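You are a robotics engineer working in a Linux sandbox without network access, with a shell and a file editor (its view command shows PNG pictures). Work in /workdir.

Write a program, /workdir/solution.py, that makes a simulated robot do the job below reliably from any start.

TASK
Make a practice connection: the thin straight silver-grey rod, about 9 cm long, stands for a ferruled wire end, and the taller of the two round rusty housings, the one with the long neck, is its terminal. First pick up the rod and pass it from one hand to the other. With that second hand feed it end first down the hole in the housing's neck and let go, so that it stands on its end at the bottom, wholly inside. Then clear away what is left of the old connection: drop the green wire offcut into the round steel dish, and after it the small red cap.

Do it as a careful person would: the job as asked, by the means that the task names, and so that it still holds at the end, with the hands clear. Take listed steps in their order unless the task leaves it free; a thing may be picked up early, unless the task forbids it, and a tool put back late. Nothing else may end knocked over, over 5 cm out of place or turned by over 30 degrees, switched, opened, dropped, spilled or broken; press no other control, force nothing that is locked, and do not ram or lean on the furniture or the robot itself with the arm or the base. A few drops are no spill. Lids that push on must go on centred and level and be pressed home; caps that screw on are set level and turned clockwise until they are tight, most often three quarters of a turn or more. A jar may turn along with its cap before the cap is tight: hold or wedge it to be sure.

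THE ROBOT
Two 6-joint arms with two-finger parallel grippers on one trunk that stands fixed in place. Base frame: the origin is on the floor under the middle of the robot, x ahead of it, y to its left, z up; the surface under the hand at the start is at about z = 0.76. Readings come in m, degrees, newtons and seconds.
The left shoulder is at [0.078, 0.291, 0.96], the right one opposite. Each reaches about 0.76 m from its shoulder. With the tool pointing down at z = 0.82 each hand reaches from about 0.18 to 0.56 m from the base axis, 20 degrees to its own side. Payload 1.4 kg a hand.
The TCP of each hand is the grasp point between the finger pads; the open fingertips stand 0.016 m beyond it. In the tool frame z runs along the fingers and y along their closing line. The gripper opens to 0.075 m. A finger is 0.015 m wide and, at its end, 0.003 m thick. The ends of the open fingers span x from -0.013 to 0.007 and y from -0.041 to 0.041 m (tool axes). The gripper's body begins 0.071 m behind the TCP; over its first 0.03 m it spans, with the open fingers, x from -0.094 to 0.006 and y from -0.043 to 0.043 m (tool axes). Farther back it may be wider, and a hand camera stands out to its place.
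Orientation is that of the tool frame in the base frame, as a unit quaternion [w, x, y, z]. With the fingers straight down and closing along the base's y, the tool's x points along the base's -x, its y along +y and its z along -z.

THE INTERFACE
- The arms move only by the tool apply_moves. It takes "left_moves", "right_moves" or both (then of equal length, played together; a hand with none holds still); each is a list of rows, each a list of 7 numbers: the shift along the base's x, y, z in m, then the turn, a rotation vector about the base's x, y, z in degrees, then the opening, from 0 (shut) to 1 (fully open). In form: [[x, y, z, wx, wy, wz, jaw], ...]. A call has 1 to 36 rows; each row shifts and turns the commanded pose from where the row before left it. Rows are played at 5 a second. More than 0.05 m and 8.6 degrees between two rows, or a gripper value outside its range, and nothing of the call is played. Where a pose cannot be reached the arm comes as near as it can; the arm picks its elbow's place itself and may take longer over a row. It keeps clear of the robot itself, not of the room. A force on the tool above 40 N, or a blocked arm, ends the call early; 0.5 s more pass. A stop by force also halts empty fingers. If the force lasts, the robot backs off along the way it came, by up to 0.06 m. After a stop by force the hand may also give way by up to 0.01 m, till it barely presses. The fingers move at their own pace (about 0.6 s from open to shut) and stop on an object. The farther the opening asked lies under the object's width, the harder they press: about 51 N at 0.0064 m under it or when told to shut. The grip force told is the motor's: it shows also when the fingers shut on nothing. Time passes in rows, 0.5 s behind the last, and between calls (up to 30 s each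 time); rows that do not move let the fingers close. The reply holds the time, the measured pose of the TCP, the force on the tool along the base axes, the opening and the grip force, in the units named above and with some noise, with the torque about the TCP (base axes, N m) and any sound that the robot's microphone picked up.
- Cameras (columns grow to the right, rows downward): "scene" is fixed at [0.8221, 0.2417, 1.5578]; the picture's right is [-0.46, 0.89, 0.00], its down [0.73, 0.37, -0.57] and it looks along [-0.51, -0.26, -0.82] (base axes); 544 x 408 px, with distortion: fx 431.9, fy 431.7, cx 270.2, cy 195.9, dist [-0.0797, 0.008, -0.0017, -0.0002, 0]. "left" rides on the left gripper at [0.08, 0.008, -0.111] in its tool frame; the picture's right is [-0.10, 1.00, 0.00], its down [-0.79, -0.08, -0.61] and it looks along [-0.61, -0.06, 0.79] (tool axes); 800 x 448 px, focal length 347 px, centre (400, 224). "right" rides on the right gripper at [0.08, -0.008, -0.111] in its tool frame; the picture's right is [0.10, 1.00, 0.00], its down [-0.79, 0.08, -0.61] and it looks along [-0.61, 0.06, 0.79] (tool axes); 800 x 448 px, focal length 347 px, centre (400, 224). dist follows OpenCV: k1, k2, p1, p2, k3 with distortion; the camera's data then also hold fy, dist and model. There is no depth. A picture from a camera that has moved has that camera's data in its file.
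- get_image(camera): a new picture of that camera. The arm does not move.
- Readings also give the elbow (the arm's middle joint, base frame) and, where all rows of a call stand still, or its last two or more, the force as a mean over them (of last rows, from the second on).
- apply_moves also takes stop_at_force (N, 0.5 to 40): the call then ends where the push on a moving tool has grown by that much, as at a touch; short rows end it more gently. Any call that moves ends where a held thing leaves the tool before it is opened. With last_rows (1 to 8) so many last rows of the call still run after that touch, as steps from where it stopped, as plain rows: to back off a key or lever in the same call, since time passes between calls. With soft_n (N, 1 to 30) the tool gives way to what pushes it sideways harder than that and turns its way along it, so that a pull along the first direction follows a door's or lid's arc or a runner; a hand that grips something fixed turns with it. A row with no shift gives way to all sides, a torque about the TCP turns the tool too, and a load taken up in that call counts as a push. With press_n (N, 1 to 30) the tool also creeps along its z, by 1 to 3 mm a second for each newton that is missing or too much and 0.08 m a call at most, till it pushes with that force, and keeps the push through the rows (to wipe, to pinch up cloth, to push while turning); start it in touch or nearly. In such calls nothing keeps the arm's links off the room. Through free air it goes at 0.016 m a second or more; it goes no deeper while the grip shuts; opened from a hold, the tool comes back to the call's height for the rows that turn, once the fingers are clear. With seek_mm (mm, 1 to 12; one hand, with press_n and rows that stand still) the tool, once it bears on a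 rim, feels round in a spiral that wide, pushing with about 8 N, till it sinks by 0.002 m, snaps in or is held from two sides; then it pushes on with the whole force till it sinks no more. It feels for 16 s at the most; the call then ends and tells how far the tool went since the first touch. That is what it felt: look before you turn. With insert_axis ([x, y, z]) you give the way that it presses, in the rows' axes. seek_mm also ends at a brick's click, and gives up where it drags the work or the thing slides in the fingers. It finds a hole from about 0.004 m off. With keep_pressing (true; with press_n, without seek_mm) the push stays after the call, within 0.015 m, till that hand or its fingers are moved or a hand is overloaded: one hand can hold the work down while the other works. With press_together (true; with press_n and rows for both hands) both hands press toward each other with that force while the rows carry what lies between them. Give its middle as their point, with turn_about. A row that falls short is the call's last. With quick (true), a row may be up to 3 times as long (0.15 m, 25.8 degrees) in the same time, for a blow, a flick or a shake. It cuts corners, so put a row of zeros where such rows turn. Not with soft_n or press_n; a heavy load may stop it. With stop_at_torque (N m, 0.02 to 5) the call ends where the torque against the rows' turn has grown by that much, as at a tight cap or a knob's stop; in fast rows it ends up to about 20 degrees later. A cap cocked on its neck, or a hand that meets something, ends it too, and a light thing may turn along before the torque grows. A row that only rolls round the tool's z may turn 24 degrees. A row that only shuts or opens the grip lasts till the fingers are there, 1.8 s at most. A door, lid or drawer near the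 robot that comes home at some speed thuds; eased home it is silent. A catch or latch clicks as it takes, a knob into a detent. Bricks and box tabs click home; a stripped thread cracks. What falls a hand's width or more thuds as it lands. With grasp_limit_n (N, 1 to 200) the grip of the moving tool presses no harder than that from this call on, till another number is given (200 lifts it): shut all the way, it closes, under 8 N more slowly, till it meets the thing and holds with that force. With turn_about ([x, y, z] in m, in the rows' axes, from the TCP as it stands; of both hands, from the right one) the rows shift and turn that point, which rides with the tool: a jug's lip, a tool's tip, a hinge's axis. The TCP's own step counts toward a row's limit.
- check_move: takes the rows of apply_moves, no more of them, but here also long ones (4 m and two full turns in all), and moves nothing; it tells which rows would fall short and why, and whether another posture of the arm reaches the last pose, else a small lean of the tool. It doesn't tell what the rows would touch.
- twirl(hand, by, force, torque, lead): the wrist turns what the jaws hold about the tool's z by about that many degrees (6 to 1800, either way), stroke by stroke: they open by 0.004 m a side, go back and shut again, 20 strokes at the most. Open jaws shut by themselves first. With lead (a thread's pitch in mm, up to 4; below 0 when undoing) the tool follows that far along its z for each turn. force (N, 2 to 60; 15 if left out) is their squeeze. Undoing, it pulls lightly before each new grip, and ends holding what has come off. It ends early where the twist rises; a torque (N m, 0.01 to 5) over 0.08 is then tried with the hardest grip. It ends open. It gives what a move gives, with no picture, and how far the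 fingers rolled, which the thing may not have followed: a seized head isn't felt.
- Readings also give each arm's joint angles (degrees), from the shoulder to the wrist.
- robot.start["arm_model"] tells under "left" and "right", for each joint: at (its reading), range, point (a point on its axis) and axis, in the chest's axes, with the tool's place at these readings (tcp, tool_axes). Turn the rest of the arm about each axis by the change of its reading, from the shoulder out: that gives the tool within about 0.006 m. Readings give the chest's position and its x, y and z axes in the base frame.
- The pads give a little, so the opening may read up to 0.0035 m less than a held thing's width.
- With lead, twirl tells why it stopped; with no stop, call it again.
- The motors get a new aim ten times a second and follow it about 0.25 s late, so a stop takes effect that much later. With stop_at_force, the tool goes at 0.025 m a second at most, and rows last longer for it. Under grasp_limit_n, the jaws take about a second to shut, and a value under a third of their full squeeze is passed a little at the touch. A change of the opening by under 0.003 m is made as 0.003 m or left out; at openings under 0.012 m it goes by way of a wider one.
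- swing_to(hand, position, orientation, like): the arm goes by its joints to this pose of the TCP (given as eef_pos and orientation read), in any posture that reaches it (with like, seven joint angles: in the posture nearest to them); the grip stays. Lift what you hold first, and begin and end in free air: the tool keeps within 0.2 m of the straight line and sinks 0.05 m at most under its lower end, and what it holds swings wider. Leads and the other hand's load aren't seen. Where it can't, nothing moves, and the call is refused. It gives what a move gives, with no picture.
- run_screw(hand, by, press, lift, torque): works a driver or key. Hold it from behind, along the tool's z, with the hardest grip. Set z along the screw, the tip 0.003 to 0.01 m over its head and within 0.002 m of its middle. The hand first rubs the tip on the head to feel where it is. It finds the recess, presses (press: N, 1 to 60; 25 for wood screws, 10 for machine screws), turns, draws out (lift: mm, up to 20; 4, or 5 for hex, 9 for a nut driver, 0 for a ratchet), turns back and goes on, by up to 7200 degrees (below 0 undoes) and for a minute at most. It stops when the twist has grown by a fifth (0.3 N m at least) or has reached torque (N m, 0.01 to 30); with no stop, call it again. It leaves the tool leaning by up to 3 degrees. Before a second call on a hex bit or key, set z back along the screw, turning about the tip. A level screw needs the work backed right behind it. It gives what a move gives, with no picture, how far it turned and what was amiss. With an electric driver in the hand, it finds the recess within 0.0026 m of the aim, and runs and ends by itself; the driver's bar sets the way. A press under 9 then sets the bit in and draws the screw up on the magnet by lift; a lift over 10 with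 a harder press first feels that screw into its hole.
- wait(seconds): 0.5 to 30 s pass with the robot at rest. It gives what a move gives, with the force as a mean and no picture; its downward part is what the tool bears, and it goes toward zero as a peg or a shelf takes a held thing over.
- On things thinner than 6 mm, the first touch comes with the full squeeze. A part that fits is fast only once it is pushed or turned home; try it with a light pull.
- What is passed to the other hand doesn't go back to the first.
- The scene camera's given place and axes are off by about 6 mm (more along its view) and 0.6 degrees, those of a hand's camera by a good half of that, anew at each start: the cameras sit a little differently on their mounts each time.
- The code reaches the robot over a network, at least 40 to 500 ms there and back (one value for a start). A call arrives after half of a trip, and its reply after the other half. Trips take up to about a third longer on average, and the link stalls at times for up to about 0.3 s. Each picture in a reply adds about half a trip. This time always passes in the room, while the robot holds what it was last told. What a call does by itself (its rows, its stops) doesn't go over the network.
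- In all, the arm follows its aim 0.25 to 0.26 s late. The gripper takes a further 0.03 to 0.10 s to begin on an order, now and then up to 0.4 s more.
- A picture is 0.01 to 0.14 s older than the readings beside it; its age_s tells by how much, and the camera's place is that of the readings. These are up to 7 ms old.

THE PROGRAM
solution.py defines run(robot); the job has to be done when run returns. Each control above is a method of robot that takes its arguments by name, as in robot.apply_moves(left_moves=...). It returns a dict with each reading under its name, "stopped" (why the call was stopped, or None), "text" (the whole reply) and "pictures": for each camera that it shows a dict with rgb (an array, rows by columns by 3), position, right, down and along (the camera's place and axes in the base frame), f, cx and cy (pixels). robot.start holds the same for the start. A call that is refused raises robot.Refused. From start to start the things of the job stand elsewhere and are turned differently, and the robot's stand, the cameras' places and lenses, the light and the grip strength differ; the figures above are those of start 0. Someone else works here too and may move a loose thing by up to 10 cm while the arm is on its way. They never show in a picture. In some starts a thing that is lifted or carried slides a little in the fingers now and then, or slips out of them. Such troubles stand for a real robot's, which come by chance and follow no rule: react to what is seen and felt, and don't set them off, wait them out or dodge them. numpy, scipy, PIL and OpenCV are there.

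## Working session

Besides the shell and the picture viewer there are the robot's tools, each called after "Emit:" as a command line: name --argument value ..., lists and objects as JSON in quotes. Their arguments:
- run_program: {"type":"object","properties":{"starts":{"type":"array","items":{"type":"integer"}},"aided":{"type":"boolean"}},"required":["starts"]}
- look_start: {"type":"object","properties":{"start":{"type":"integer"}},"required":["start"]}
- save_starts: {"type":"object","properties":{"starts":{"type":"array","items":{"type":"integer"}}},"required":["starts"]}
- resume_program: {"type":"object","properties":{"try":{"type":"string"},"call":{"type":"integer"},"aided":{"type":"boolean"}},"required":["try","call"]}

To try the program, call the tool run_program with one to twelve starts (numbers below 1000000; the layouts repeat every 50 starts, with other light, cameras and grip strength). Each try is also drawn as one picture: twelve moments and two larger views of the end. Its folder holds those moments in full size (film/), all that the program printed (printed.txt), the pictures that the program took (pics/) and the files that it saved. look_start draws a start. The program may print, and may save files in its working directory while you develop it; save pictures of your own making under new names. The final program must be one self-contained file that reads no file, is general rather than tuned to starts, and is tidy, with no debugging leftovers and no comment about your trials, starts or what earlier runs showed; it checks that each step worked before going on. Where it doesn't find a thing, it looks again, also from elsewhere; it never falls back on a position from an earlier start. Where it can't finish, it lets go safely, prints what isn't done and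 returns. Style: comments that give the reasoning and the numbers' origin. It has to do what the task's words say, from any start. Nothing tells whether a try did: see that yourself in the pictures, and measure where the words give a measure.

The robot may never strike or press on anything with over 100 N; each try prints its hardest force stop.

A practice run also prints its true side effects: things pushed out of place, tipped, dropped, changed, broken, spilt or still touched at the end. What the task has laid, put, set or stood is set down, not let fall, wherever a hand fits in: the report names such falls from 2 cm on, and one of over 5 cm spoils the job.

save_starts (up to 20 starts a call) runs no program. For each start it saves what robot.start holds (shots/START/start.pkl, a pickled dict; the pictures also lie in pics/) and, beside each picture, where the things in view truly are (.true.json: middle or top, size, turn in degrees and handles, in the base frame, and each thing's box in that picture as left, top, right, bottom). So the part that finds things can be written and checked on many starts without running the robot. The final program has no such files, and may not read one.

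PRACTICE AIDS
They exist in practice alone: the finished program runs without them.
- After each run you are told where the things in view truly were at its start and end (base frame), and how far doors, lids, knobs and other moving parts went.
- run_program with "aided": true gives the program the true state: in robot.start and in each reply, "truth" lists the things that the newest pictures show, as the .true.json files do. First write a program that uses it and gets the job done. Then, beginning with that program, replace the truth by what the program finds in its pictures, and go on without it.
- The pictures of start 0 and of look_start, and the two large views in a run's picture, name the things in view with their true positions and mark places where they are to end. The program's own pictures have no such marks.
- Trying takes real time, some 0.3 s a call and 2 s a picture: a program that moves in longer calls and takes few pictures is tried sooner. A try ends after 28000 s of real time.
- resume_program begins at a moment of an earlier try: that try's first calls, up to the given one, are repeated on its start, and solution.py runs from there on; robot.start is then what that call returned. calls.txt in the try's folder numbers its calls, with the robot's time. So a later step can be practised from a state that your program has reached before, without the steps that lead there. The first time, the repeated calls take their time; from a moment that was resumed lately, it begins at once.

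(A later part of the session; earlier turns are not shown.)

View /workdir/runs/009_start9/film.png

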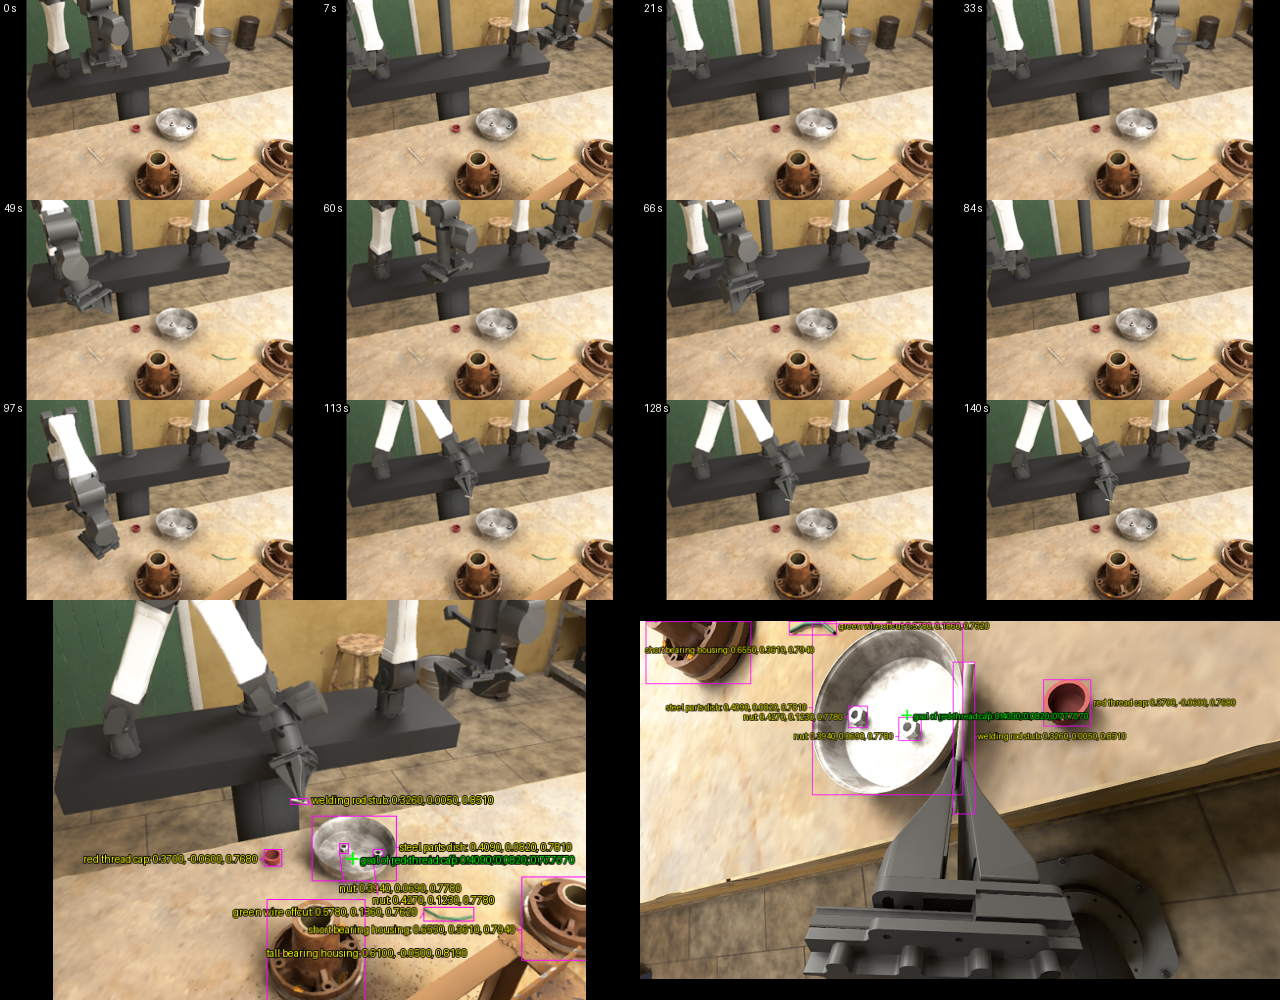

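```bash
cd /workdir; wc -l dev/parts/*.py; cat dev/build.sh; cat dev/rec.py
```

```text
  186 dev/parts/10_base.py
  310 dev/parts/20_survey.py
  256 dev/parts/30_find.py
  171 dev/parts/40_rig.py
   96 dev/parts/50_room.py
  281 dev/parts/60_plan.py
  291 dev/parts/70_job.py
 1591 total
#!/bin/bash
# build.sh [experiment.py] : dev build with recorder; "final" : clean build
cd /workdir
if [ "$1" = final ]; then cat dev/parts/*.py > solution.py; else cat dev/parts/*.py $1 dev/rec.py > solution.py; fi
python3 -m py_compile solution.py && wc -l solution.py


# ======== dev only
import pickle, traceback, time
np.set_printoptions(linewidth=200, suppress=True, precision=4)
VIEWS = []; CALLS = []; RIGS = []
_vinit = View.__init__
def _vi(self, *a, **k):
    _vinit(self, *a, **k); self.tag = ' < '.join(f.name for f in reversed(traceback.extract_stack()[-7:-1]) if f.name not in ('picture', 'look', 'run', '_run', '<module>')); self.call = len(CALLS)
    self.truth = CALLS[-1][2].get('truth') if CALLS else None; self.tools = {h: RIGS[0].tool(h) for h in HANDS} if RIGS else None; VIEWS.append(self)
View.__init__ = _vi
_rinit = Rig.__init__
def _ri(self, *a, **k):
    _rinit(self, *a, **k); RIGS.append(self)
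Rig.__init__ = _ri
class Rec:
    def __init__(s, r): s._r = r; s.start = r.start; s.Refused = r.Refused
    def __getattr__(s, n):
        def f(**k):
            try: o = getattr(s._r, n)(**k)
            except s.Refused as e: print('   [refused', len(CALLS), n, e, ']'); raise
            CALLS.append((n, k, {a: b for a, b in o.items() if a != 'pictures'}))
            if o.get('stopped'): print('   [stopped', len(CALLS), n, o['stopped'], ']')
            for key in o:
                if 'sound' in key or 'short' in key or 'heard' in key: print('   [note', len(CALLS), key, o[key], ']')
            return o
        return f
def truth(name):
    for c in reversed(CALLS):
        for t in c[2].get('truth') or []:
            if name in t['name']: return t
_run = run
def run(robot):
    t0 = time.time()
    try: _run(Rec(robot))
    finally:
        out = []
        for v in VIEWS:
            d = {k: x for k, x in v.__dict__.items() if k not in ('rgb', 'bare', 'reading')}
            d['png'] = cv2.imencode('.png', v.rgb)[1]
            if v.reading is not None: d['rd'] = {k: x for k, x in v.reading.__dict__.items() if k != 'arm'}
            out.append(d)
        st = {k: x for k, x in robot.start.items() if k != 'pictures'}
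        sv = RIGS[0].survey if RIGS else None
        pickle.dump(dict(views=out, calls=CALLS, start=st, x=sv and sv.x, tips=sv and {h: t[2] for h, t in sv.fingertips.items()}, extra=globals().get('EXTRA')), open('log.pkl', 'wb'))
        print('[real s', round(time.time() - t0), 'pictures', len(VIEWS), ']')
def _trace(cls, name, show):
    f = getattr(cls, name)
    def g(self, *a, **k):
        r = f(self, *a, **k)
        try: m = show(self, r, *a, **k)
        except Exception as e: m = 'trace failed %r' % e
        if m: print('  [%d t%.0f v%d] %s: %s' % (len(CALLS), RIGS[0].state['time'], len(VIEWS), name, m))
        return r
    setattr(cls, name, g)
def _d(h, pose):
    e = Rotation.from_matrix(pose[:3, :3] @ turn([0, np.pi, 0])).as_euler('ZXY') / DEG
    return f"p{pose[:3,3].round(3)} h{e[0]:.0f} s{e[1]:.0f} t{-e[2]:.0f} m{RIGS[0].arms[h].reach(pose)[1]/DEG:.0f}"
def _mm(v): return (np.asarray(v) * 1e3).round(1)
_trace(Rig, 'grip', lambda s, r, h, o, f=200: o < 0.012 and f"{h} to {o:.3f} f{f}: gap {s.gap(h)} force {s.state[h+'_grip_force']} z {lowest(s.tool(h), hand_balls(s.gap(h)))-BENCH_Z:.4f}")
_trace(Rig, "settle", lambda s, r, h, *a, **k: np.linalg.norm(r) > 0.0025 and f"{h} miss {_mm(r)} F {s.state[h+'_ft_force']}")
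_trace(Job, 'inspect', lambda s, r, h, p: f"{h} root {_mm(s.plan.load[h][0,:3])} tip {_mm(s.plan.load[h][-1,:3])} gap {s.rig.gap(h)}" + (f" err {_mm(to_base(s.rig.tool(h), s.plan.load[h][8,:3]) - truth('rod')['centre'])}" if truth('rod') else ""))
_trace(Job, 'pick', lambda s, r, k, *a: f"{k.name} {r} {_d(r, s.rig.tool(r))} root {_mm(s.plan.load[r][0,:3])} tip {_mm(s.plan.load[r][-1,:3])} gap {s.rig.gap(r)}")
_trace(Job, 'hand_over', lambda s, r, h: f"root {_mm(s.plan.load[s.second][0,:3])} tip {_mm(s.plan.load[s.second][-1,:3])} gap {s.rig.gap(s.second)}")
_trace(Planner, 'meeting', lambda s, r, h, w: f"{r[0]:.1f} {_d(h, r[1])} wanted {_mm(w[0])} {_mm(w[-1])}")
_trace(Planner, 'taking', lambda s, r, h, w: f"{r[0]:.1f} {_d(h, r[1])}")
_trace(Planner, 'lowering', lambda s, r, h, *a: f"{r[0]:.1f} {_d(h, r[1])}")
_fn = find_nuts
def find_nuts(v, d):
    r = _fn(v, d); print('  nuts', _mm(r[:, :2] - d[:2]).tolist(), 'true', [_mm(np.array(t['centre'][:2]) - d[:2]).tolist() for t in v.truth or [] if t['name'] == 'nut']); return r
```

```bash
cd /workdir; cat dev/parts/10_base.py dev/parts/20_survey.py
```

```text
"""Pass a rod from hand to hand, stand it in the tall housing, and clear two scraps away."""
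from collections import namedtuple

import cv2
import numpy as np
from scipy.optimize import least_squares
from scipy.spatial.transform import Rotation

# Lengths are metres and angles radians, unless a name or comment says otherwise.
DEG = np.pi / 180
UP = np.array([0.0, 0.0, 1.0])
HANDS = ("left", "right")
BENCH_Z, BENCH_EDGE = 0.76, 0.25
# The part of the bench that is mapped: x from, x to, y from, y to.
BENCH = (0.20, 0.80, -0.50, 0.50)
MAX_OPENING = 0.075


class Setback(Exception):
    """A step went wrong, and may be tried again."""


class Unfinished(Exception):
    """A step cannot be completed."""


# ---------------------------------------------------------------- geometry

def unit(v):
    return v / np.linalg.norm(v, axis=-1, keepdims=True)


def turn(vector):
    """Rotation matrices for rotation vectors."""
    return Rotation.from_rotvec(vector).as_matrix()


def turn_between(a, b):
    """Rotation vector, in base axes, from the orientation of pose a to that of pose b."""
    return Rotation.from_matrix(b[:3, :3] @ a[:3, :3].T).as_rotvec()


def make_pose(axes, place):
    """4 x 4 poses from axes (as columns) and places; both may come in stacks."""
    axes, place = np.asarray(axes), np.asarray(place)
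    pose = np.zeros(np.broadcast_shapes(axes.shape[:-2], place.shape[:-1]) + (4, 4))
    pose[..., :3, :3], pose[..., :3, 3], pose[..., 3, 3] = axes, place, 1
    return pose


def pose_with(axes, point, place):
    """Poses with these axes in which a point, given in those axes, lies at a place."""
    return make_pose(axes, place - (axes @ np.asarray(point)[..., None])[..., 0])


def shifted(pose, shift):
    return make_pose(pose[..., :3, :3], pose[..., :3, 3] + shift)


def to_base(pose, points):
    """Points given in a pose's axes; a stack of poses gives a stack of such lists."""
    if pose.ndim > 2:
        return np.asarray(points) @ pose[:, :3, :3].transpose(0, 2, 1) + pose[:, None, :3, 3]
    return np.asarray(points) @ pose[:3, :3].T + pose[:3, 3]


def to_local(pose, points):
    return (np.asarray(points) - pose[:3, 3]) @ pose[:3, :3]


def tool_axes(heading, tilt, side=0.0):
    """Fingers down, then swung forward by tilt and sideways by side, facing the heading.

    The hand's camera trails behind the heading, so a forward tilt lowers it.
    """
    angles = np.stack(np.broadcast_arrays(heading, side, np.pi - tilt), -1)
    return Rotation.from_euler("ZXY", angles.reshape(-1, 3)).as_matrix().reshape(*angles.shape, 3)


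def degrees(first, last, step):
    return np.arange(first, last + step / 2, step) * DEG


def grid(*ranges):
    """Every combination of the values given, as one flat array for each."""
    return [a.ravel() for a in np.meshgrid(*ranges, indexing="ij")]


# ---------------------------------------------------------------- kinematics

class Arm:
    """A yaw joint, three pitch joints and a two-joint wrist, sized from the arm model."""

    def __init__(self, name, start):
        model = start["arm_model"][name]
        points = np.array(model["point"]) + start["chest position"]
        # The model lists seven joints; its third is a dummy that never moves.
        q = np.delete(model["at"], 2) * DEG
        self.limits = np.delete(model["range"], 2, axis=0) * DEG
        self.side = 1 if name == "left" else -1
        self.base = np.append(points[0, :2], points[1, 2])
        self.offset = np.linalg.norm(points[1] - self.base)
        axis = np.array(model["axis"][5])
        wrist = points[5] + axis * (axis @ (points[6] - points[5]))
        fore = points[4] - points[3]
        self.links = np.linalg.norm([points[3] - points[1], fore, wrist - points[4]], axis=1)
        self.crook = q[1] + q[2] - np.arctan2(np.linalg.norm(fore[:2]), fore[2])
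        tcp = np.add(model["tcp"], start["chest position"])
        self.wrist_to_tcp = np.array(model["tool_axes"]) @ (tcp - wrist)
        # Set by the calibration: true angles less the readings (the limits hold for the
        # readings), and how the whole arm stands off its drawn place.
        self.zero_errors = np.zeros(6)
        self.stance = np.eye(4)

    def chain(self, q):
        """The tool's pose at joint angles q, and a point on and the axis of each joint."""
        azimuth = -self.side * q[0]
        out = np.array([np.cos(azimuth), np.sin(azimuth), 0])
        across = np.array([-out[1], out[0], 0])
        pitches = np.cumsum(q[1:4]) - [0, self.crook, 0]
        ways = np.outer(np.sin(pitches), out) + np.outer(np.cos(pitches), UP)
        shoulder = self.base + self.offset * out
        elbow, forearm_end, wrist = shoulder + np.cumsum(ways * self.links[:, None], axis=0)
        link = np.column_stack([np.cross(across, ways[2]), across, ways[2]])
        axes = link @ turn([self.side * (np.pi / 2 - q[4]), 0, 0]) @ turn([0, 0, -self.side * q[5]])
        points = np.array([self.base, shoulder, elbow, forearm_end, wrist, wrist])
        spins = np.array([-self.side * UP, across, across, across,
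                          -self.side * link[:, 0], -self.side * axes[:, 2]])
        return make_pose(axes, wrist + axes @ self.wrist_to_tcp), points, spins

    def solve(self, pose):
        """Elbow-up joint angles for poses, and their margin to the nearest limit.

        A straight elbow counts as a limit. The margin is negative out of reach.
        """
        def dot(a, b):
            return np.sum(a * b, axis=-1)

        x, z = pose[..., :3, 0], pose[..., :3, 2]
        wrist = pose[..., :3, 3] - pose[..., :3, :3] @ self.wrist_to_tcp - self.base
        out = unit(wrist * [1, 1, 0])
        across = np.cross(UP, out)
        sine = np.clip(-dot(z, across), -0.9999, 0.9999)[..., None]
        cosine = np.sqrt(1 - sine ** 2)
        way = (z + across * sine) / cosine
        pitch = np.arctan2(dot(way, out), way[..., 2]) % (2 * np.pi)
        roll = np.arctan2(dot(x, across * cosine + way * sine), dot(x, np.cross(across, way)))
        upper, fore, last = self.links
        end = wrist - last * way - self.offset * out
        reach = (dot(end, end) - upper ** 2 - fore ** 2) / (2 * upper * fore)
        bend = np.arccos(np.clip(reach, -1, 1))
        q1 = (np.arctan2(dot(end, out), end[..., 2])
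              - np.arctan2(fore * np.sin(bend), upper + fore * np.cos(bend)))
        q2 = bend + self.crook
        q = np.stack([-self.side * np.arctan2(out[..., 1], out[..., 0]), q1, q2, pitch - q1 - q2,
                      np.pi / 2 - self.side * np.arcsin(sine[..., 0]), -self.side * roll], -1)
        read = q - self.zero_errors
        margin = np.minimum(read - self.limits[:, 0], self.limits[:, 1] - read).min(-1)
        # The first 16 degrees of bend give only 5 mm of reach, so they count for little.
        return q, np.minimum(margin, np.where(reach < 1, bend - 16 * DEG, -reach))

    def reach(self, pose):
        """The same for true poses in the room."""
        return self.solve(np.linalg.inv(self.stance) @ pose)

    def weight_torques(self, q):
        """Roughly what gravity puts on each joint (N m), for a light arm's masses."""
        tool, points, spins = self.chain(q)
        centres = np.vstack([(points[1:4] + points[2:5]) / 2, to_base(tool, [-0.034, 0, -0.096])])
        weights = -9.8 * np.outer([1.2, 1.0, 0.7, 0.9], UP)
        return np.array([np.cross(centres[first:] - point, weights[first:]).sum(0) @ spin
                         for first, point, spin in zip((0, 0, 1, 2, 3, 3), points, spins)])


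class Reading:
    """What the motors of one arm tell, and what bends it away from that."""

    def __init__(self, arm, q, tool, commanded):
        self.arm, self.q, self.tool = arm, q, tool
        self.as_read = np.linalg.inv(arm.chain(q)[0]) @ tool
        torques = arm.weight_torques(q)
        # Play is taken up on the side of the weight. The yaw joint bears none: it
        # rests on the side that it was last pushed to, which its lag gives away.
        push = torques / 0.1
        push[0] = (arm.solve(commanded)[0][0] - q[0]) / 0.002
        self.causes = np.hstack([np.eye(6), np.diag(torques), np.diag(np.tanh(push))])


# ---------------------------------------------------------------- pictures

def blur(image, sigma):
    return cv2.GaussianBlur(image, (0, 0), sigma)


def blur_within(image, mask, sigma):
    return blur(image * mask, sigma) / (blur(mask, sigma) + 1e-6)


class Patch:
    """A rectangle at height z in a frame, sampled in rows along x and columns along y."""

    def __init__(self, box, z, step, frame=np.eye(4)):
        self.step, self.frame, self.corner = step, frame, np.array([box[0], box[2], z])
        shape = round((box[1] - box[0]) / step), round((box[3] - box[2]) / step)
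        self.points = self.place(np.moveaxis(np.indices(shape), 0, -1)).astype(np.float32)

    def place(self, cells):
        cells = np.asarray(cells, float)
        local = self.corner + self.step * np.concatenate([cells, 0 * cells[..., :1]], -1)
        return to_base(self.frame, local)


def around(point, reach):
    return point[0] - reach, point[0] + reach, point[1] - reach, point[1] + reach


class View:
    """One picture with its lens and the best estimate of where it was taken."""

    def __init__(self, camera, picture, reading=None):
        self.camera, self.reading = camera, reading
        self.rgb = np.asarray(picture["rgb"])
        self.focal = np.array([picture["f"], picture.get("fy", picture["f"])], np.float32)
        # Array indices count from the middle of the first pixel.
        self.centre = np.array([picture["cx"], picture["cy"]], np.float32) - 0.5
        self.radial = [float(k) for k in picture.get("dist", (0, 0))[:2]]
        axes = np.column_stack([picture["right"], picture["down"], picture["along"]])
        self.given = make_pose(Rotation.from_matrix(axes).as_matrix(), picture["position"])
        self.pose = self.given
        self.tool = None
        self.bench_colour = None

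    def project(self, points):
        """Pixels of points; what is behind the camera lands far outside the picture."""
        points = np.asarray(points)
        local = to_local(self.pose.astype(points.dtype), points)
        xy = local[..., :2] / np.maximum(local[..., 2:], 1e-4)
        r2 = np.minimum(np.sum(xy ** 2, -1, keepdims=True), 2)
        return xy * (1 + self.radial[0] * r2 + self.radial[1] * r2 ** 2) * self.focal + self.centre

    def rays(self, pixels):
        bent = (np.asarray(pixels, float) - self.centre) / self.focal
        xy = bent
        for _ in range(5):
            r2 = np.sum(xy ** 2, -1, keepdims=True)
            xy = bent / (1 + self.radial[0] * r2 + self.radial[1] * r2 ** 2)
        return unit(np.concatenate([xy, np.ones_like(r2)], -1) @ self.pose[:3, :3].T)

    def on_level(self, pixels, z):
        rays, eye = self.rays(pixels), self.pose[:3, 3]
        return eye + rays * ((z - eye[2]) / np.minimum(rays[..., 2:], -1e-6))

    def sample(self, image, points):
        """The values of an image of this view at a 2-D array of points; 0 outside it."""
        pixels = np.clip(self.project(points), -9, 9999).astype(np.float32)
        return cv2.remap(image, pixels, None, cv2.INTER_LINEAR)

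    def shows(self, points):
        return self.sample(np.ones(self.rgb.shape[:2], np.float32), points) > 0.99

    def coarseness(self, points):
        """The length on a level surface that one pixel covers, along the line of sight."""
        sight = points - self.pose[:3, 3].astype(np.float32)
        return np.sum(sight ** 2, -1) / np.maximum(-sight[..., 2], 1e-4) / self.focal[0]

    def colours(self, sigma=0.0):
        """Log brightness, redness (r over g) and blueness (b over g), less the bench's own.

        Measured against the bench, they do not depend on exposure or colour cast.
        """
        rgb = self.rgb.astype(np.float32)
        r, g, b = cv2.split(np.log((blur(rgb, sigma) if sigma else rgb) + 4))
        values = cv2.merge([(r + g + b) / 3, r - g, b - g])
        return values if self.bench_colour is None else values - self.bench_colour

    def learn_bench_colour(self):
        """The bench is the one large light and warm surface in the middle of the room."""
        points = Patch(BENCH, BENCH_Z, 0.005).points[20:]
        values = self.sample(self.colours(1.0), points).reshape(-1, 3)
        warm = values[(values[:, 0] > 4.2) & (values[:, 1] - values[:, 2] > 0.12)]
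        if len(warm) < 50:
            warm = values[values[:, 0] > 0] if np.any(values[:, 0] > 0) else np.array([[5, .15, -.2]])
        self.bench_colour = np.median(warm, axis=0).astype(np.float32)

    def bare_bench(self):
        """1 where the picture has the bench's colours, in light or soft shade."""
        light, red, blue = cv2.split(self.colours(1.2))
        bare = (light > -0.55) & (abs(red) < 0.16) & (blue > -0.35) & (blue - red < 0.24)
        bare &= self.rgb.min(-1) < 235
        return cv2.erode(bare.astype(np.uint8), np.ones((7, 7)), borderValue=0).astype(np.float32)


# ---------------------------------------------------------------- self-calibration

class Survey:
    """Finds where the cameras and fingers truly are, from the mottling of the bench.

    The readings are off by degrees, but mostly through constant joint offsets, sag and
    play. Spots of the bench that are matched between pictures must meet in its plane;
    a bundle adjustment picks the arm errors, camera mounts and a small slack for each
    picture that make them do so.
    """

    # Expected value and spread of an arm's errors. By joint, in degrees: offset, sag per
    # N m and play; then the tilt of its base about x and y, and its shift.
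    ARM_MEAN = np.append(DEG * np.array([0, .25, -.85, 0, 0, 0, 0, .03, .17, .2, .5, 0,
                                         -.14, 0, 0, .06, .19, .08, 0, -1]), [0, 0, -.003])
    ARM_SPREAD = np.append(DEG * np.array([.6, .3, .5, 2.5, 1.5, 2.5, .01, .03, .06, .12, .15, .25,
                                           .03, .01, .01, .06, .06, .08, .25, .25]), [.003, .002, .001])
    SLACK = DEG * np.array([0.06, 0.05, 0.05, 0.1, 0.12, 0.1])
    # The base's turn and shift for a unit of each error. The readings hold fairly well at
    # the fingertips, so an offset of the fourth joint comes with a shift by its lever.
    STANCE = np.zeros((6, 23))
    STANCE[[0, 1, 3, 4, 5], 18:], STANCE[3, 3] = np.eye(5), 0.26
    # A mount's turn and shift in camera axes; the interface gives these sizes.
    HAND_MOUNT = np.array([0.005, 0.005, 0.005, 0.002, 0.002, 0.004])
    SCENE_MOUNT = np.array([0.01, 0.01, 0.01, 0.005, 0.005, 0.009])
    # Where these sit among the unknowns; six slacks for each picture follow them.
    ARM = {"left": slice(0, 23), "right": slice(23, 46)}
    MOUNT = {"left": slice(46, 52), "right": slice(52, 58), "scene": slice(58, 64)}

    def __init__(self, arms):
        self.arms, self.views = arms, []
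        self.mean = np.concatenate([self.ARM_MEAN, self.ARM_MEAN, np.zeros(18)])
        self.spread = np.concatenate([self.ARM_SPREAD, self.ARM_SPREAD,
                                      self.HAND_MOUNT, self.HAND_MOUNT, self.SCENE_MOUNT])
        self.x = self.mean.copy()
        self.matches = []       # (view, other view, rays in the one, rays in the other)
        self.fingertips = {}    # hand: (a view of it, points in the tool, their pixels)
        self.latest = {}        # hand: its last view
        self.cells = Patch(BENCH, BENCH_Z, 0.01).points
        self._set_arms()

    def add(self, view):
        view.learn_bench_colour()
        view.slack = slice(len(self.x), len(self.x) + 6)
        view.index = len(self.views)
        self.views.append(view)
        self.x, self.mean = np.append(self.x, np.zeros(6)), np.append(self.mean, np.zeros(6))
        self.spread = np.append(self.spread, self.SLACK)
        self.latest[view.camera] = view
        self._place(view)
        view.bare = view.bare_bench().astype(np.uint8)

    def calibrate(self):
        """Register all pictures so far, from a wide search to a narrow one."""
        for step, radius, scale in ((0.002, 24, 0.006), (0.002, 7, 0.0015), (0.001, 5, 0.0005)):
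            patch = Patch(BENCH, BENCH_Z, step)
            maps = {view: self._texture(view, patch) for view in self.views}
            self.matches = []
            for view in self.views:
                for other in self._partners(view, self.views[:view.index], 6):
                    self._match(view, other, patch, maps[view], maps[other], radius)
            self._adjust(scale, 10)

    def register(self, view):
        """Place a new picture; after calibration it is known to a few millimetres already."""
        self.add(view)
        seen = self.cells[self._cover(view) > 0]
        if len(seen) < 30:
            return
        low, high = seen.min(0) - 0.01, seen.max(0) + 0.01
        patch = Patch((low[0], high[0], low[1], high[1]), BENCH_Z, 0.001)
        own = self._texture(view, patch)
        for other in self._partners(view, self.views[:-1], 4):
            self._match(view, other, patch, own, self._texture(other, patch), 9)
        self._adjust(0.0005, 5)

    def joint_errors(self, hand, reading):
        """True joint angles less the read ones; the last picture's slack fades with distance."""
        errors = reading.causes @ self.x[self.ARM[hand]][:18]
        last = self.latest.get(hand)
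        if last is not None:
            errors += self.x[last.slack] * np.exp(-np.sum((reading.q - last.reading.q) ** 2) / 0.5)
        return errors

    def _set_arms(self):
        for hand, arm in self.arms.items():
            errors = self.x[self.ARM[hand]]
            tilt, shift = turn(self.STANCE[:3] @ errors), self.STANCE[3:] @ errors
            arm.zero_errors, arm.stance = errors[:6], make_pose(tilt, arm.base + shift - tilt @ arm.base)

    def _place(self, view):
        """Set the view's pose; return its twist (turn, shift) for a change of each unknown."""
        mount = self.x[self.MOUNT[view.camera]]
        mount = make_pose(turn(mount[:3]), mount[3:])
        slope = np.zeros((6, len(self.x)))
        view.pose = view.given @ mount
        if view.reading is not None:
            reading, arm, own = view.reading, self.arms[view.camera], self.ARM[view.camera]
            errors = reading.causes @ self.x[own][:18] + self.x[view.slack]
            tool, points, spins = arm.chain(reading.q + errors)
            view.tool = arm.stance @ tool @ reading.as_read
            view.pose = view.tool @ np.linalg.inv(reading.tool) @ view.pose
            eye = view.pose[:3, 3]
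            slope[:, view.slack] = np.hstack([spins, np.cross(spins, eye - points)]).T
            slope[:, own] = self.STANCE + np.pad(slope[:, view.slack] @ reading.causes, ((0, 0), (0, 5)))
            slope[3:, own] += np.cross(self.STANCE[:3].T, eye - arm.base).T
        slope[:, self.MOUNT[view.camera]] = np.kron(np.eye(2), view.pose[:3, :3])
        return slope

    def _cover(self, view, points=None):
        """1 where the view shows bare bench finely enough to make out the mottling."""
        points = self.cells if points is None else points
        limit = 0.004 if view.reading is None else 0.003
        return (view.sample(view.bare, points) * (view.coarseness(points) < limit)).astype(np.float32)

    def _partners(self, view, others, count):
        """Pictures that share much bench with this one and were taken from elsewhere."""
        own = self._cover(view)

        def worth(other):
            apart = np.linalg.norm(other.pose[:3, 3] - view.pose[:3, 3])
            return np.sum(own * self._cover(other)) * min(1.0, 0.2 + apart / 0.15)

        return sorted(others, key=worth, reverse=True)[:count]

    def _texture(self, view, patch):
        """The bench from above, band-passed to its mottling of about 5 to 30 mm."""
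        mask = self._cover(view, patch.points)
        light = view.sample(view.colours(0.7)[..., 0], patch.points)
        fine, broad = (blur_within(light, mask, size / patch.step) for size in (0.0015, 0.007))
        return (fine - broad) * mask, mask

    def _match(self, view, other, patch, own, theirs, radius):
        """Correlate 44 mm squares of two textures, up to radius cells apart."""
        half = round(0.022 / patch.step)
        size = (2 * half + 1,) * 2
        usable = (cv2.blur(own[1], size) > 0.85) & (cv2.blur(theirs[1], size) > 0.75)
        padded = np.pad(theirs[0], radius)
        pairs = []
        for i, j in zip(*grid(*(np.arange(half, n - half, half) for n in usable.shape))):
            if not usable[i, j]:
                continue
            window = padded[i - half:i + half + 2 * radius + 1, j - half:j + half + 2 * radius + 1]
            square = own[0][i - half:i + half + 1, j - half:j + half + 1]
            score = cv2.matchTemplate(window, square, cv2.TM_CCOEFF_NORMED)
            peak = peak_of(score)
            if peak is not None and score.max() > 0.55:
                pairs.append([(i, j), peak + (i - radius, j - radius)])
        if len(pairs) >= 4:
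            spots = patch.place(pairs)
            self.matches.append((view, other, to_local(view.pose, spots[:, 0]),
                                 to_local(other.pose, spots[:, 1])))

    @staticmethod
    def _hit(view, rays):
        """Where camera rays meet the bench, and how that moves with the camera's twist."""
        rays = rays @ view.pose[:3, :3].T
        sight = rays * (BENCH_Z - view.pose[2, 3]) / rays[:, 2:]
        slide = np.tile(np.eye(3)[:2], (len(rays), 1, 1))
        slide[:, :, 2] = -rays[:, :2] / rays[:, 2:]
        return (view.pose[:3, 3] + sight)[:, :2], np.concatenate(
            [np.cross(sight[:, None], slide), slide], -1)

    def _adjust(self, scale, rounds):
        """Gauss-Newton with weights that narrow down to scale, so false matches drop out."""
        for remaining in reversed(range(rounds)):
            slopes = np.vstack([self._place(view) for view in self.views])
            hessian, gradient = np.zeros((len(slopes),) * 2), np.zeros(len(slopes))
            width = scale * (1 + 7 * (remaining / rounds) ** 2)
            for view, other, rays, other_rays in self.matches:
                (spots, slope), (others, other_slope) = self._hit(view, rays), self._hit(other, other_rays)
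                miss = spots - others
                # Neighbouring squares overlap and share errors, so each counts a fifth.
                weight = 0.2 / (scale * (1 + np.sum(miss ** 2, -1) / width ** 2)) ** 2
                slope = np.concatenate([slope, -other_slope], -1).reshape(-1, 12)
                weighted = slope.T * np.repeat(weight, 2)
                rows = np.concatenate([6 * v.index + np.arange(6) for v in (view, other)])
                hessian[np.ix_(rows, rows)] += weighted @ slope
                gradient[rows] += weighted @ miss.ravel()
            hessian = slopes.T @ hessian @ slopes + np.diag(self.spread ** -2.0)
            gradient = slopes.T @ gradient + (self.x - self.mean) / self.spread ** 2
            for hand, (view, points, pixels) in self.fingertips.items():
                local = to_local(view.pose, to_base(view.tool, points))
                slide = np.tile(np.eye(3)[:2], (len(local), 1, 1))
                slide[:, :, 2] = -local[:, :2] / local[:, 2:]
                # Scaled so that half a pixel is one standard error.
                slide *= 2 * view.focal[0] / local[:, 2, None, None]
                slope = -np.concatenate([np.cross(local[:, None], slide), slide], -1).reshape(-1, 6)
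                miss = 2 * (view.project(to_base(view.tool, points)) - pixels).ravel()
                hessian[self.MOUNT[hand], self.MOUNT[hand]] += slope.T @ slope
                gradient[self.MOUNT[hand]] += slope.T @ miss
            self.x = self.x - np.linalg.solve(hessian, gradient)
            self._set_arms()
        for view in self.views:
            self._place(view)


def peak_of(score):
    """The highest cell to a fraction of a cell, or None where it lies on the border."""
    i, j = np.unravel_index(score.argmax(), score.shape)
    if not (0 < i < score.shape[0] - 1 and 0 < j < score.shape[1] - 1):
        return None
    return np.array([index + 0.5 * (a - c) / min(a - 2 * b + c, -1e-9) for index, (a, b, c)
                     in ((i, score[i - 1:i + 2, j]), (j, score[i, j - 1:j + 2]))])
```

```bash
cd /workdir; cat dev/parts/40_rig.py dev/parts/50_room.py
```

```text
# ---------------------------------------------------------------- moving the arms

def straight_path(start, goal, step):
    """Poses on the straight way between two; they are played at five a second."""
    shift, spin = (goal - start)[:3, 3], turn_between(start, goal)
    count = 1 + int(max(np.linalg.norm(shift) / step, np.linalg.norm(spin) / (5 * DEG)))
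    parts = np.arange(1, count + 1)[:, None] / count
    return make_pose(turn(parts * spin) @ start[:3, :3], start[:3, 3] + parts * shift)


class Rig:
    """Moves the hands to true poses and keeps the calibration up to date."""

    # A joint sticks until its command leads by about this much.
    FRICTION = DEG * np.array([0.2, 0.5, 0.45, 0.3, 0.3, 0.25])

    def __init__(self, robot):
        self.robot, self.state = robot, robot.start
        self.arms = {hand: Arm(hand, robot.start) for hand in HANDS}
        # Rows are steps from the commanded pose, which the robot does not report.
        self.commanded = {hand: self._read_pose(hand) for hand in HANDS}
        self.opening = dict.fromkeys(HANDS, MAX_OPENING)
        self.survey = Survey(self.arms)
        for hand in HANDS:
            self.survey.add(View(hand, robot.start["pictures"][hand], self.reading(hand)))

    def _read_pose(self, hand):
        w, x, y, z = self.state[hand + "_orientation"]
        return make_pose(Rotation.from_quat([x, y, z, w]).as_matrix(), self.state[hand + "_eef_pos"])

    def reading(self, hand):
        q = np.delete(self.state[hand + "_joint angles"], 2) * DEG
        return Reading(self.arms[hand], q, self._read_pose(hand), self.commanded[hand])

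    def tool(self, hand):
        """The true pose of the TCP."""
        reading = self.reading(hand)
        q = reading.q + self.survey.joint_errors(hand, reading)
        return reading.arm.stance @ reading.arm.chain(q)[0] @ reading.as_read

    def picture(self, camera):
        """A new picture, not yet registered."""
        if camera == "scene":
            return View(camera, self.robot.get_image(camera=camera)["pictures"][camera])
        # The picture is older than the readings, so the arm has to be at rest.
        self.state = self.robot.wait(seconds=0.5)
        picture = self.robot.get_image(camera=camera)["pictures"][camera]
        return View(camera, picture, self.reading(camera))

    def look(self, camera):
        view = self.picture(camera)
        self.survey.register(view)
        return view

    def _play(self, hand, poses, **options):
        """Send the commanded pose through poses, in calls of up to 36 rows."""
        rows, last = [], self.commanded[hand]
        for pose in poses:
            step = np.append((pose - last)[:3, 3], turn_between(last, pose) / DEG)
            # A row may be 0.05 m and 8.6 degrees long.
            count = 1 + int(max(np.linalg.norm(step[:3]) / 0.045, np.linalg.norm(step[3:]) / 8))
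            rows += [[*(step / count).tolist(), self.opening[hand] / MAX_OPENING]] * count
            last = pose
        self.commanded[hand] = last
        reason = None
        for first in range(0, len(rows), 36):
            self.state = self.robot.apply_moves(**{hand + "_moves": rows[first:first + 36]}, **options)
            reason = self.state["stopped"]
            if reason:
                break
        # Friction leaves the tool up to a centimetre behind its command.
        if not reason and np.linalg.norm((last - self._read_pose(hand))[:3, 3]) > 0.03:
            reason = "it fell short of its aim"
        if reason:
            self._find_command(hand)
            raise Setback(f"the {hand} arm stopped: {reason}")

    def _find_command(self, hand):
        """After a stop the command is unknown; a swing to where the hand is sets it anew."""
        self.commanded[hand] = self._read_pose(hand)
        try:
            self.state = self.robot.swing_to(hand=hand, position=self.state[hand + "_eef_pos"],
                                             orientation=self.state[hand + "_orientation"],
                                             like=self.state[hand + "_joint angles"])
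        except self.robot.Refused:
            pass

    def follow(self, hand, path):
        """Take the tool through true poses, each joint's command leading it by its friction."""
        arm, now = self.arms[hand], self.reading(hand)
        last = arm.solve(now.tool)[0]
        lead = arm.solve(self.commanded[hand])[0] - last
        last = last + self.survey.joint_errors(hand, now)
        poses = []
        for pose in path:
            q = arm.reach(pose)[0]
            way = np.sign(q - last) * (abs(q - last) > 0.04 * DEG)
            # A joint that goes on the same way keeps a larger lead that it has needed.
            keep = np.clip(lead * way, self.FRICTION, 4 * self.FRICTION)
            lead = np.where(way != 0, way * keep, lead)
            there = Reading(arm, q - arm.zero_errors, pose, arm.chain(q - arm.zero_errors + lead)[0])
            poses.append(arm.chain(q - self.survey.joint_errors(hand, there) + lead)[0])
            last = q
        self._play(hand, poses)

    def line(self, hand, goal, step=0.015):
        self.follow(hand, straight_path(self.tool(hand), goal, step))

    def settle(self, hand, goal, tolerance=0.001, tries=5):
        """Nudge the tool until it rests at a true pose; return what is still missing."""
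        for _ in range(tries):
            if np.linalg.norm((goal - self.tool(hand))[:3, 3]) < tolerance:
                break
            self.line(hand, goal)
        return (goal - self.tool(hand))[:3, 3]

    def grip(self, hand, opening, force=200):
        self.opening[hand] = opening
        self._play(hand, [self.commanded[hand]], grasp_limit_n=force)

    def gap(self, hand):
        return self.state[hand + "_opening"]

    def joint_path(self, hand, start, goal, detour=np.zeros(6)):
        """Poses along an even turn of the joints, with a detour of theirs added midway."""
        arm = self.arms[hand]
        first, last = arm.reach(start)[0], arm.reach(goal)[0]
        count = 4 + int(max((abs(last - first) + 3 * abs(detour)).max() / (5 * DEG),
                            np.linalg.norm((goal - start)[:3, 3]) / 0.025))
        # Half an ellipse: it sets out along the detour, and is slow at both ends.
        phase = np.linspace(0, np.pi, count + 1)[1:, None]
        angles = first + (last - first) * (1 - np.cos(phase)) / 2 + detour * np.sin(phase)
        return arm.stance @ [arm.chain(q)[0] for q in angles]

    def swing(self, hand, goal):
        self.follow(hand, self.joint_path(hand, self.tool(hand), goal))

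    def parking(self, hand):
        """High on the hand's own side, clear of the other arm and of the room's sides."""
        side = self.arms[hand].side
        return make_pose(tool_axes(0, 0), [0.27, 0.34 * side, 1.0])

    def tour(self, hand):
        """Poses that overlook the hand's half of the bench and tell its joints' errors apart."""
        # x, y to the hand's own side, z; heading to that side, tilt and side swing in degrees.
        # All keep the hand 6 cm or more above the tall housing, the highest thing in reach.
        stops = ((0.42, 0.24, 0.98, 0, 12, 0), (0.44, 0.17, 0.96, 55, 0, -14),
                 (0.43, 0.10, 0.97, -25, 25, 0), (0.31, 0.09, 0.96, -30, 0, 0),
                 (0.42, 0.20, 0.96, -105, 0, 12))
        side = self.arms[hand].side
        return [make_pose(tool_axes(side * heading * DEG, tilt * DEG, side * swing * DEG), [x, side * y, z])
                for x, y, z, heading, tilt, swing in stops]

    def calibrate(self):
        survey = self.survey
        for hand in HANDS:
            self.swing(hand, self.parking(hand))
        survey.add(self.picture("scene"))
        for hand in HANDS:
            views = []
            for pose in self.tour(hand):
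                self.swing(hand, pose)
                views.append(self.picture(hand))
                survey.add(views[-1])
            tips = find_fingertips(views)
            if tips is not None:
                survey.fingertips[hand] = (views[0], FINGERTIPS, tips)
            self.swing(hand, self.parking(hand))
        survey.calibrate()


# ---------------------------------------------------------------- what is in the way

def hand_balls(opening):
    """Balls (x, y, z, radius) in tool axes that outline the hand, from pictures of it.

    A finger is a wedge: straight in front, and sloping away at 45 degrees behind.
    """
    back = [[0.0155, -0.004, 0.003], [-0.002, -0.02, 0.005], [-0.01, -0.029, 0.007],
            [-0.03, -0.05, 0.014], [-0.042, -0.07, 0.019], [-0.055, -0.094, 0.024]]
    depths, edges, thicknesses = np.array(back)[::-1].T
    balls = []
    for z in np.append(np.arange(0.0155, -0.02, -0.005), [-0.03, -0.042, -0.055]):
        edge, y = np.interp(z, depths, edges), opening / 2 + np.interp(z, depths, thicknesses)
        for x in np.linspace(0.007, edge, 2 - int(edge / 0.024)):
            balls += [[x, -y, z, 0], [x, y, z, 0]]
    balls += [[x, y, -0.08, 0.024] for x in (-0.078, -0.045, -0.012) for y in (-0.03, 0, 0.03)]
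    # Motor, wrist, the camera and its bracket.
    return np.array(balls + [[-0.044, 0, -0.115, 0.04], [-0.044, 0, -0.166, 0.075],
                             [0.085, 0, -0.118, 0.03], [0.03, 0, -0.13, 0.025]])


def as_balls(points, radius):
    return np.column_stack([points, np.full(len(points), radius)])


def lowest(poses, balls):
    return (to_base(poses, balls[:, :3])[..., 2] - balls[:, 3]).min(-1)


class Room:
    """The things on the bench, as upright tubes: x, y, inner and outer radius, top."""

    def __init__(self, views):
        self.mouth, self.dish = find_mouth(views), find_dish(views)
        if self.mouth is None or self.dish is None:
            raise Setback("the tall housing or the dish is not to be seen")
        # The rusty stand overhangs the bench from 12 cm behind the housing on.
        self.far = self.mouth[0] + 0.12
        self.area = (WORK_AREA[0], self.far, *WORK_AREA[2:])
        caps = [cap[0] for cap in (find_cap(view, self.area) for view in views) if cap is not None]
        self.cap = np.median(caps, axis=0) if caps else None
        # What has a shape of its own here may be moved, so it must not stay among the clutter.
        pillars = find_clutter(views)
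        for place, reach in ((self.mouth, 0.095), (self.dish, 0.1), (self.cap, 0.035)):
            if place is not None:
                pillars = pillars[np.linalg.norm((pillars - place)[:, :2], axis=1) > reach]
        self.clutter = np.array([[x, y, -1, 0.008, top] for x, y, top in pillars
                                 if x < self.far + 0.01]).reshape(-1, 5)

    def refresh(self, view):
        """Take note of what has been moved; that is by 10 cm at most."""
        mouth = find_mouth([view], around(self.mouth, 0.15))
        dish = find_dish([view], around(self.dish, 0.2))
        self.mouth = self.mouth if mouth is None else mouth
        self.dish = self.dish if dish is None else dish
        if self.cap is not None:
            cap = find_cap(view, around(self.cap, 0.13))
            self.cap = self.cap if cap is None else cap[0]
        return mouth is not None, dish is not None

    def tubes(self):
        # The housing's neck, ribs and flange; the dish's wall, and its floor with the nuts on it.
        tubes = [[*self.mouth[:2], HOLE_RADIUS, NECK_RADIUS, MOUTH_Z],
                 [*self.mouth[:2], HOLE_RADIUS, 0.05, 0.825],
                 [*self.mouth[:2], HOLE_RADIUS, FLANGE_RADIUS, 0.803],
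                 [*self.dish[:2], 0.06, DISH_RADIUS + 0.001, DISH_RIM_Z],
                 [*self.dish[:2], -1, 0.06, DISH_FLOOR_Z + NUT_HEIGHT]]
        if self.cap is not None:
            tubes.append([*self.cap[:2], -1, CAP_RADIUS + 0.002, BENCH_Z + CAP_HEIGHT])
        return np.vstack([tubes, self.clutter])

    def distance(self, points, others=()):
        """From points to the nearest thing on the bench or the nearest of other balls.

        What is over 6 cm away does not matter, and the bench itself does not count.
        """
        x, y, z = np.moveaxis(points, -1, 0)
        nearest = np.minimum(self.far - x, 0.14)
        tubes = self.tubes()
        off = np.maximum(tubes[:, :2] - (x.max(), y.max()), (x.min(), y.min()) - tubes[:, :2]).max(1)
        for cx, cy, inner, outer, top in tubes[off < tubes[:, 3] + 0.14]:
            near = (abs(x - cx) < outer + 0.14) & (abs(y - cy) < outer + 0.14) & (z < top + 0.14)
            out = np.hypot(x[near] - cx, y[near] - cy)
            beside = np.maximum(inner - out, out - outer)
            above = z[near] - top
            gap = np.hypot(np.maximum(beside, 0), np.maximum(above, 0)) + np.minimum(np.maximum(beside, above), 0)
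            nearest[near] = np.minimum(nearest[near], gap)
        for cx, cy, cz, radius in others:
            nearest = np.minimum(nearest, np.sqrt((x - cx) ** 2 + (y - cy) ** 2 + (z - cz) ** 2) - radius)
        return nearest

    def clearance(self, poses, balls, others=()):
        points = to_base(poses, balls[:, :3]).astype(np.float32)
        return (self.distance(points, others) - balls[:, 3]).min(-1)
```

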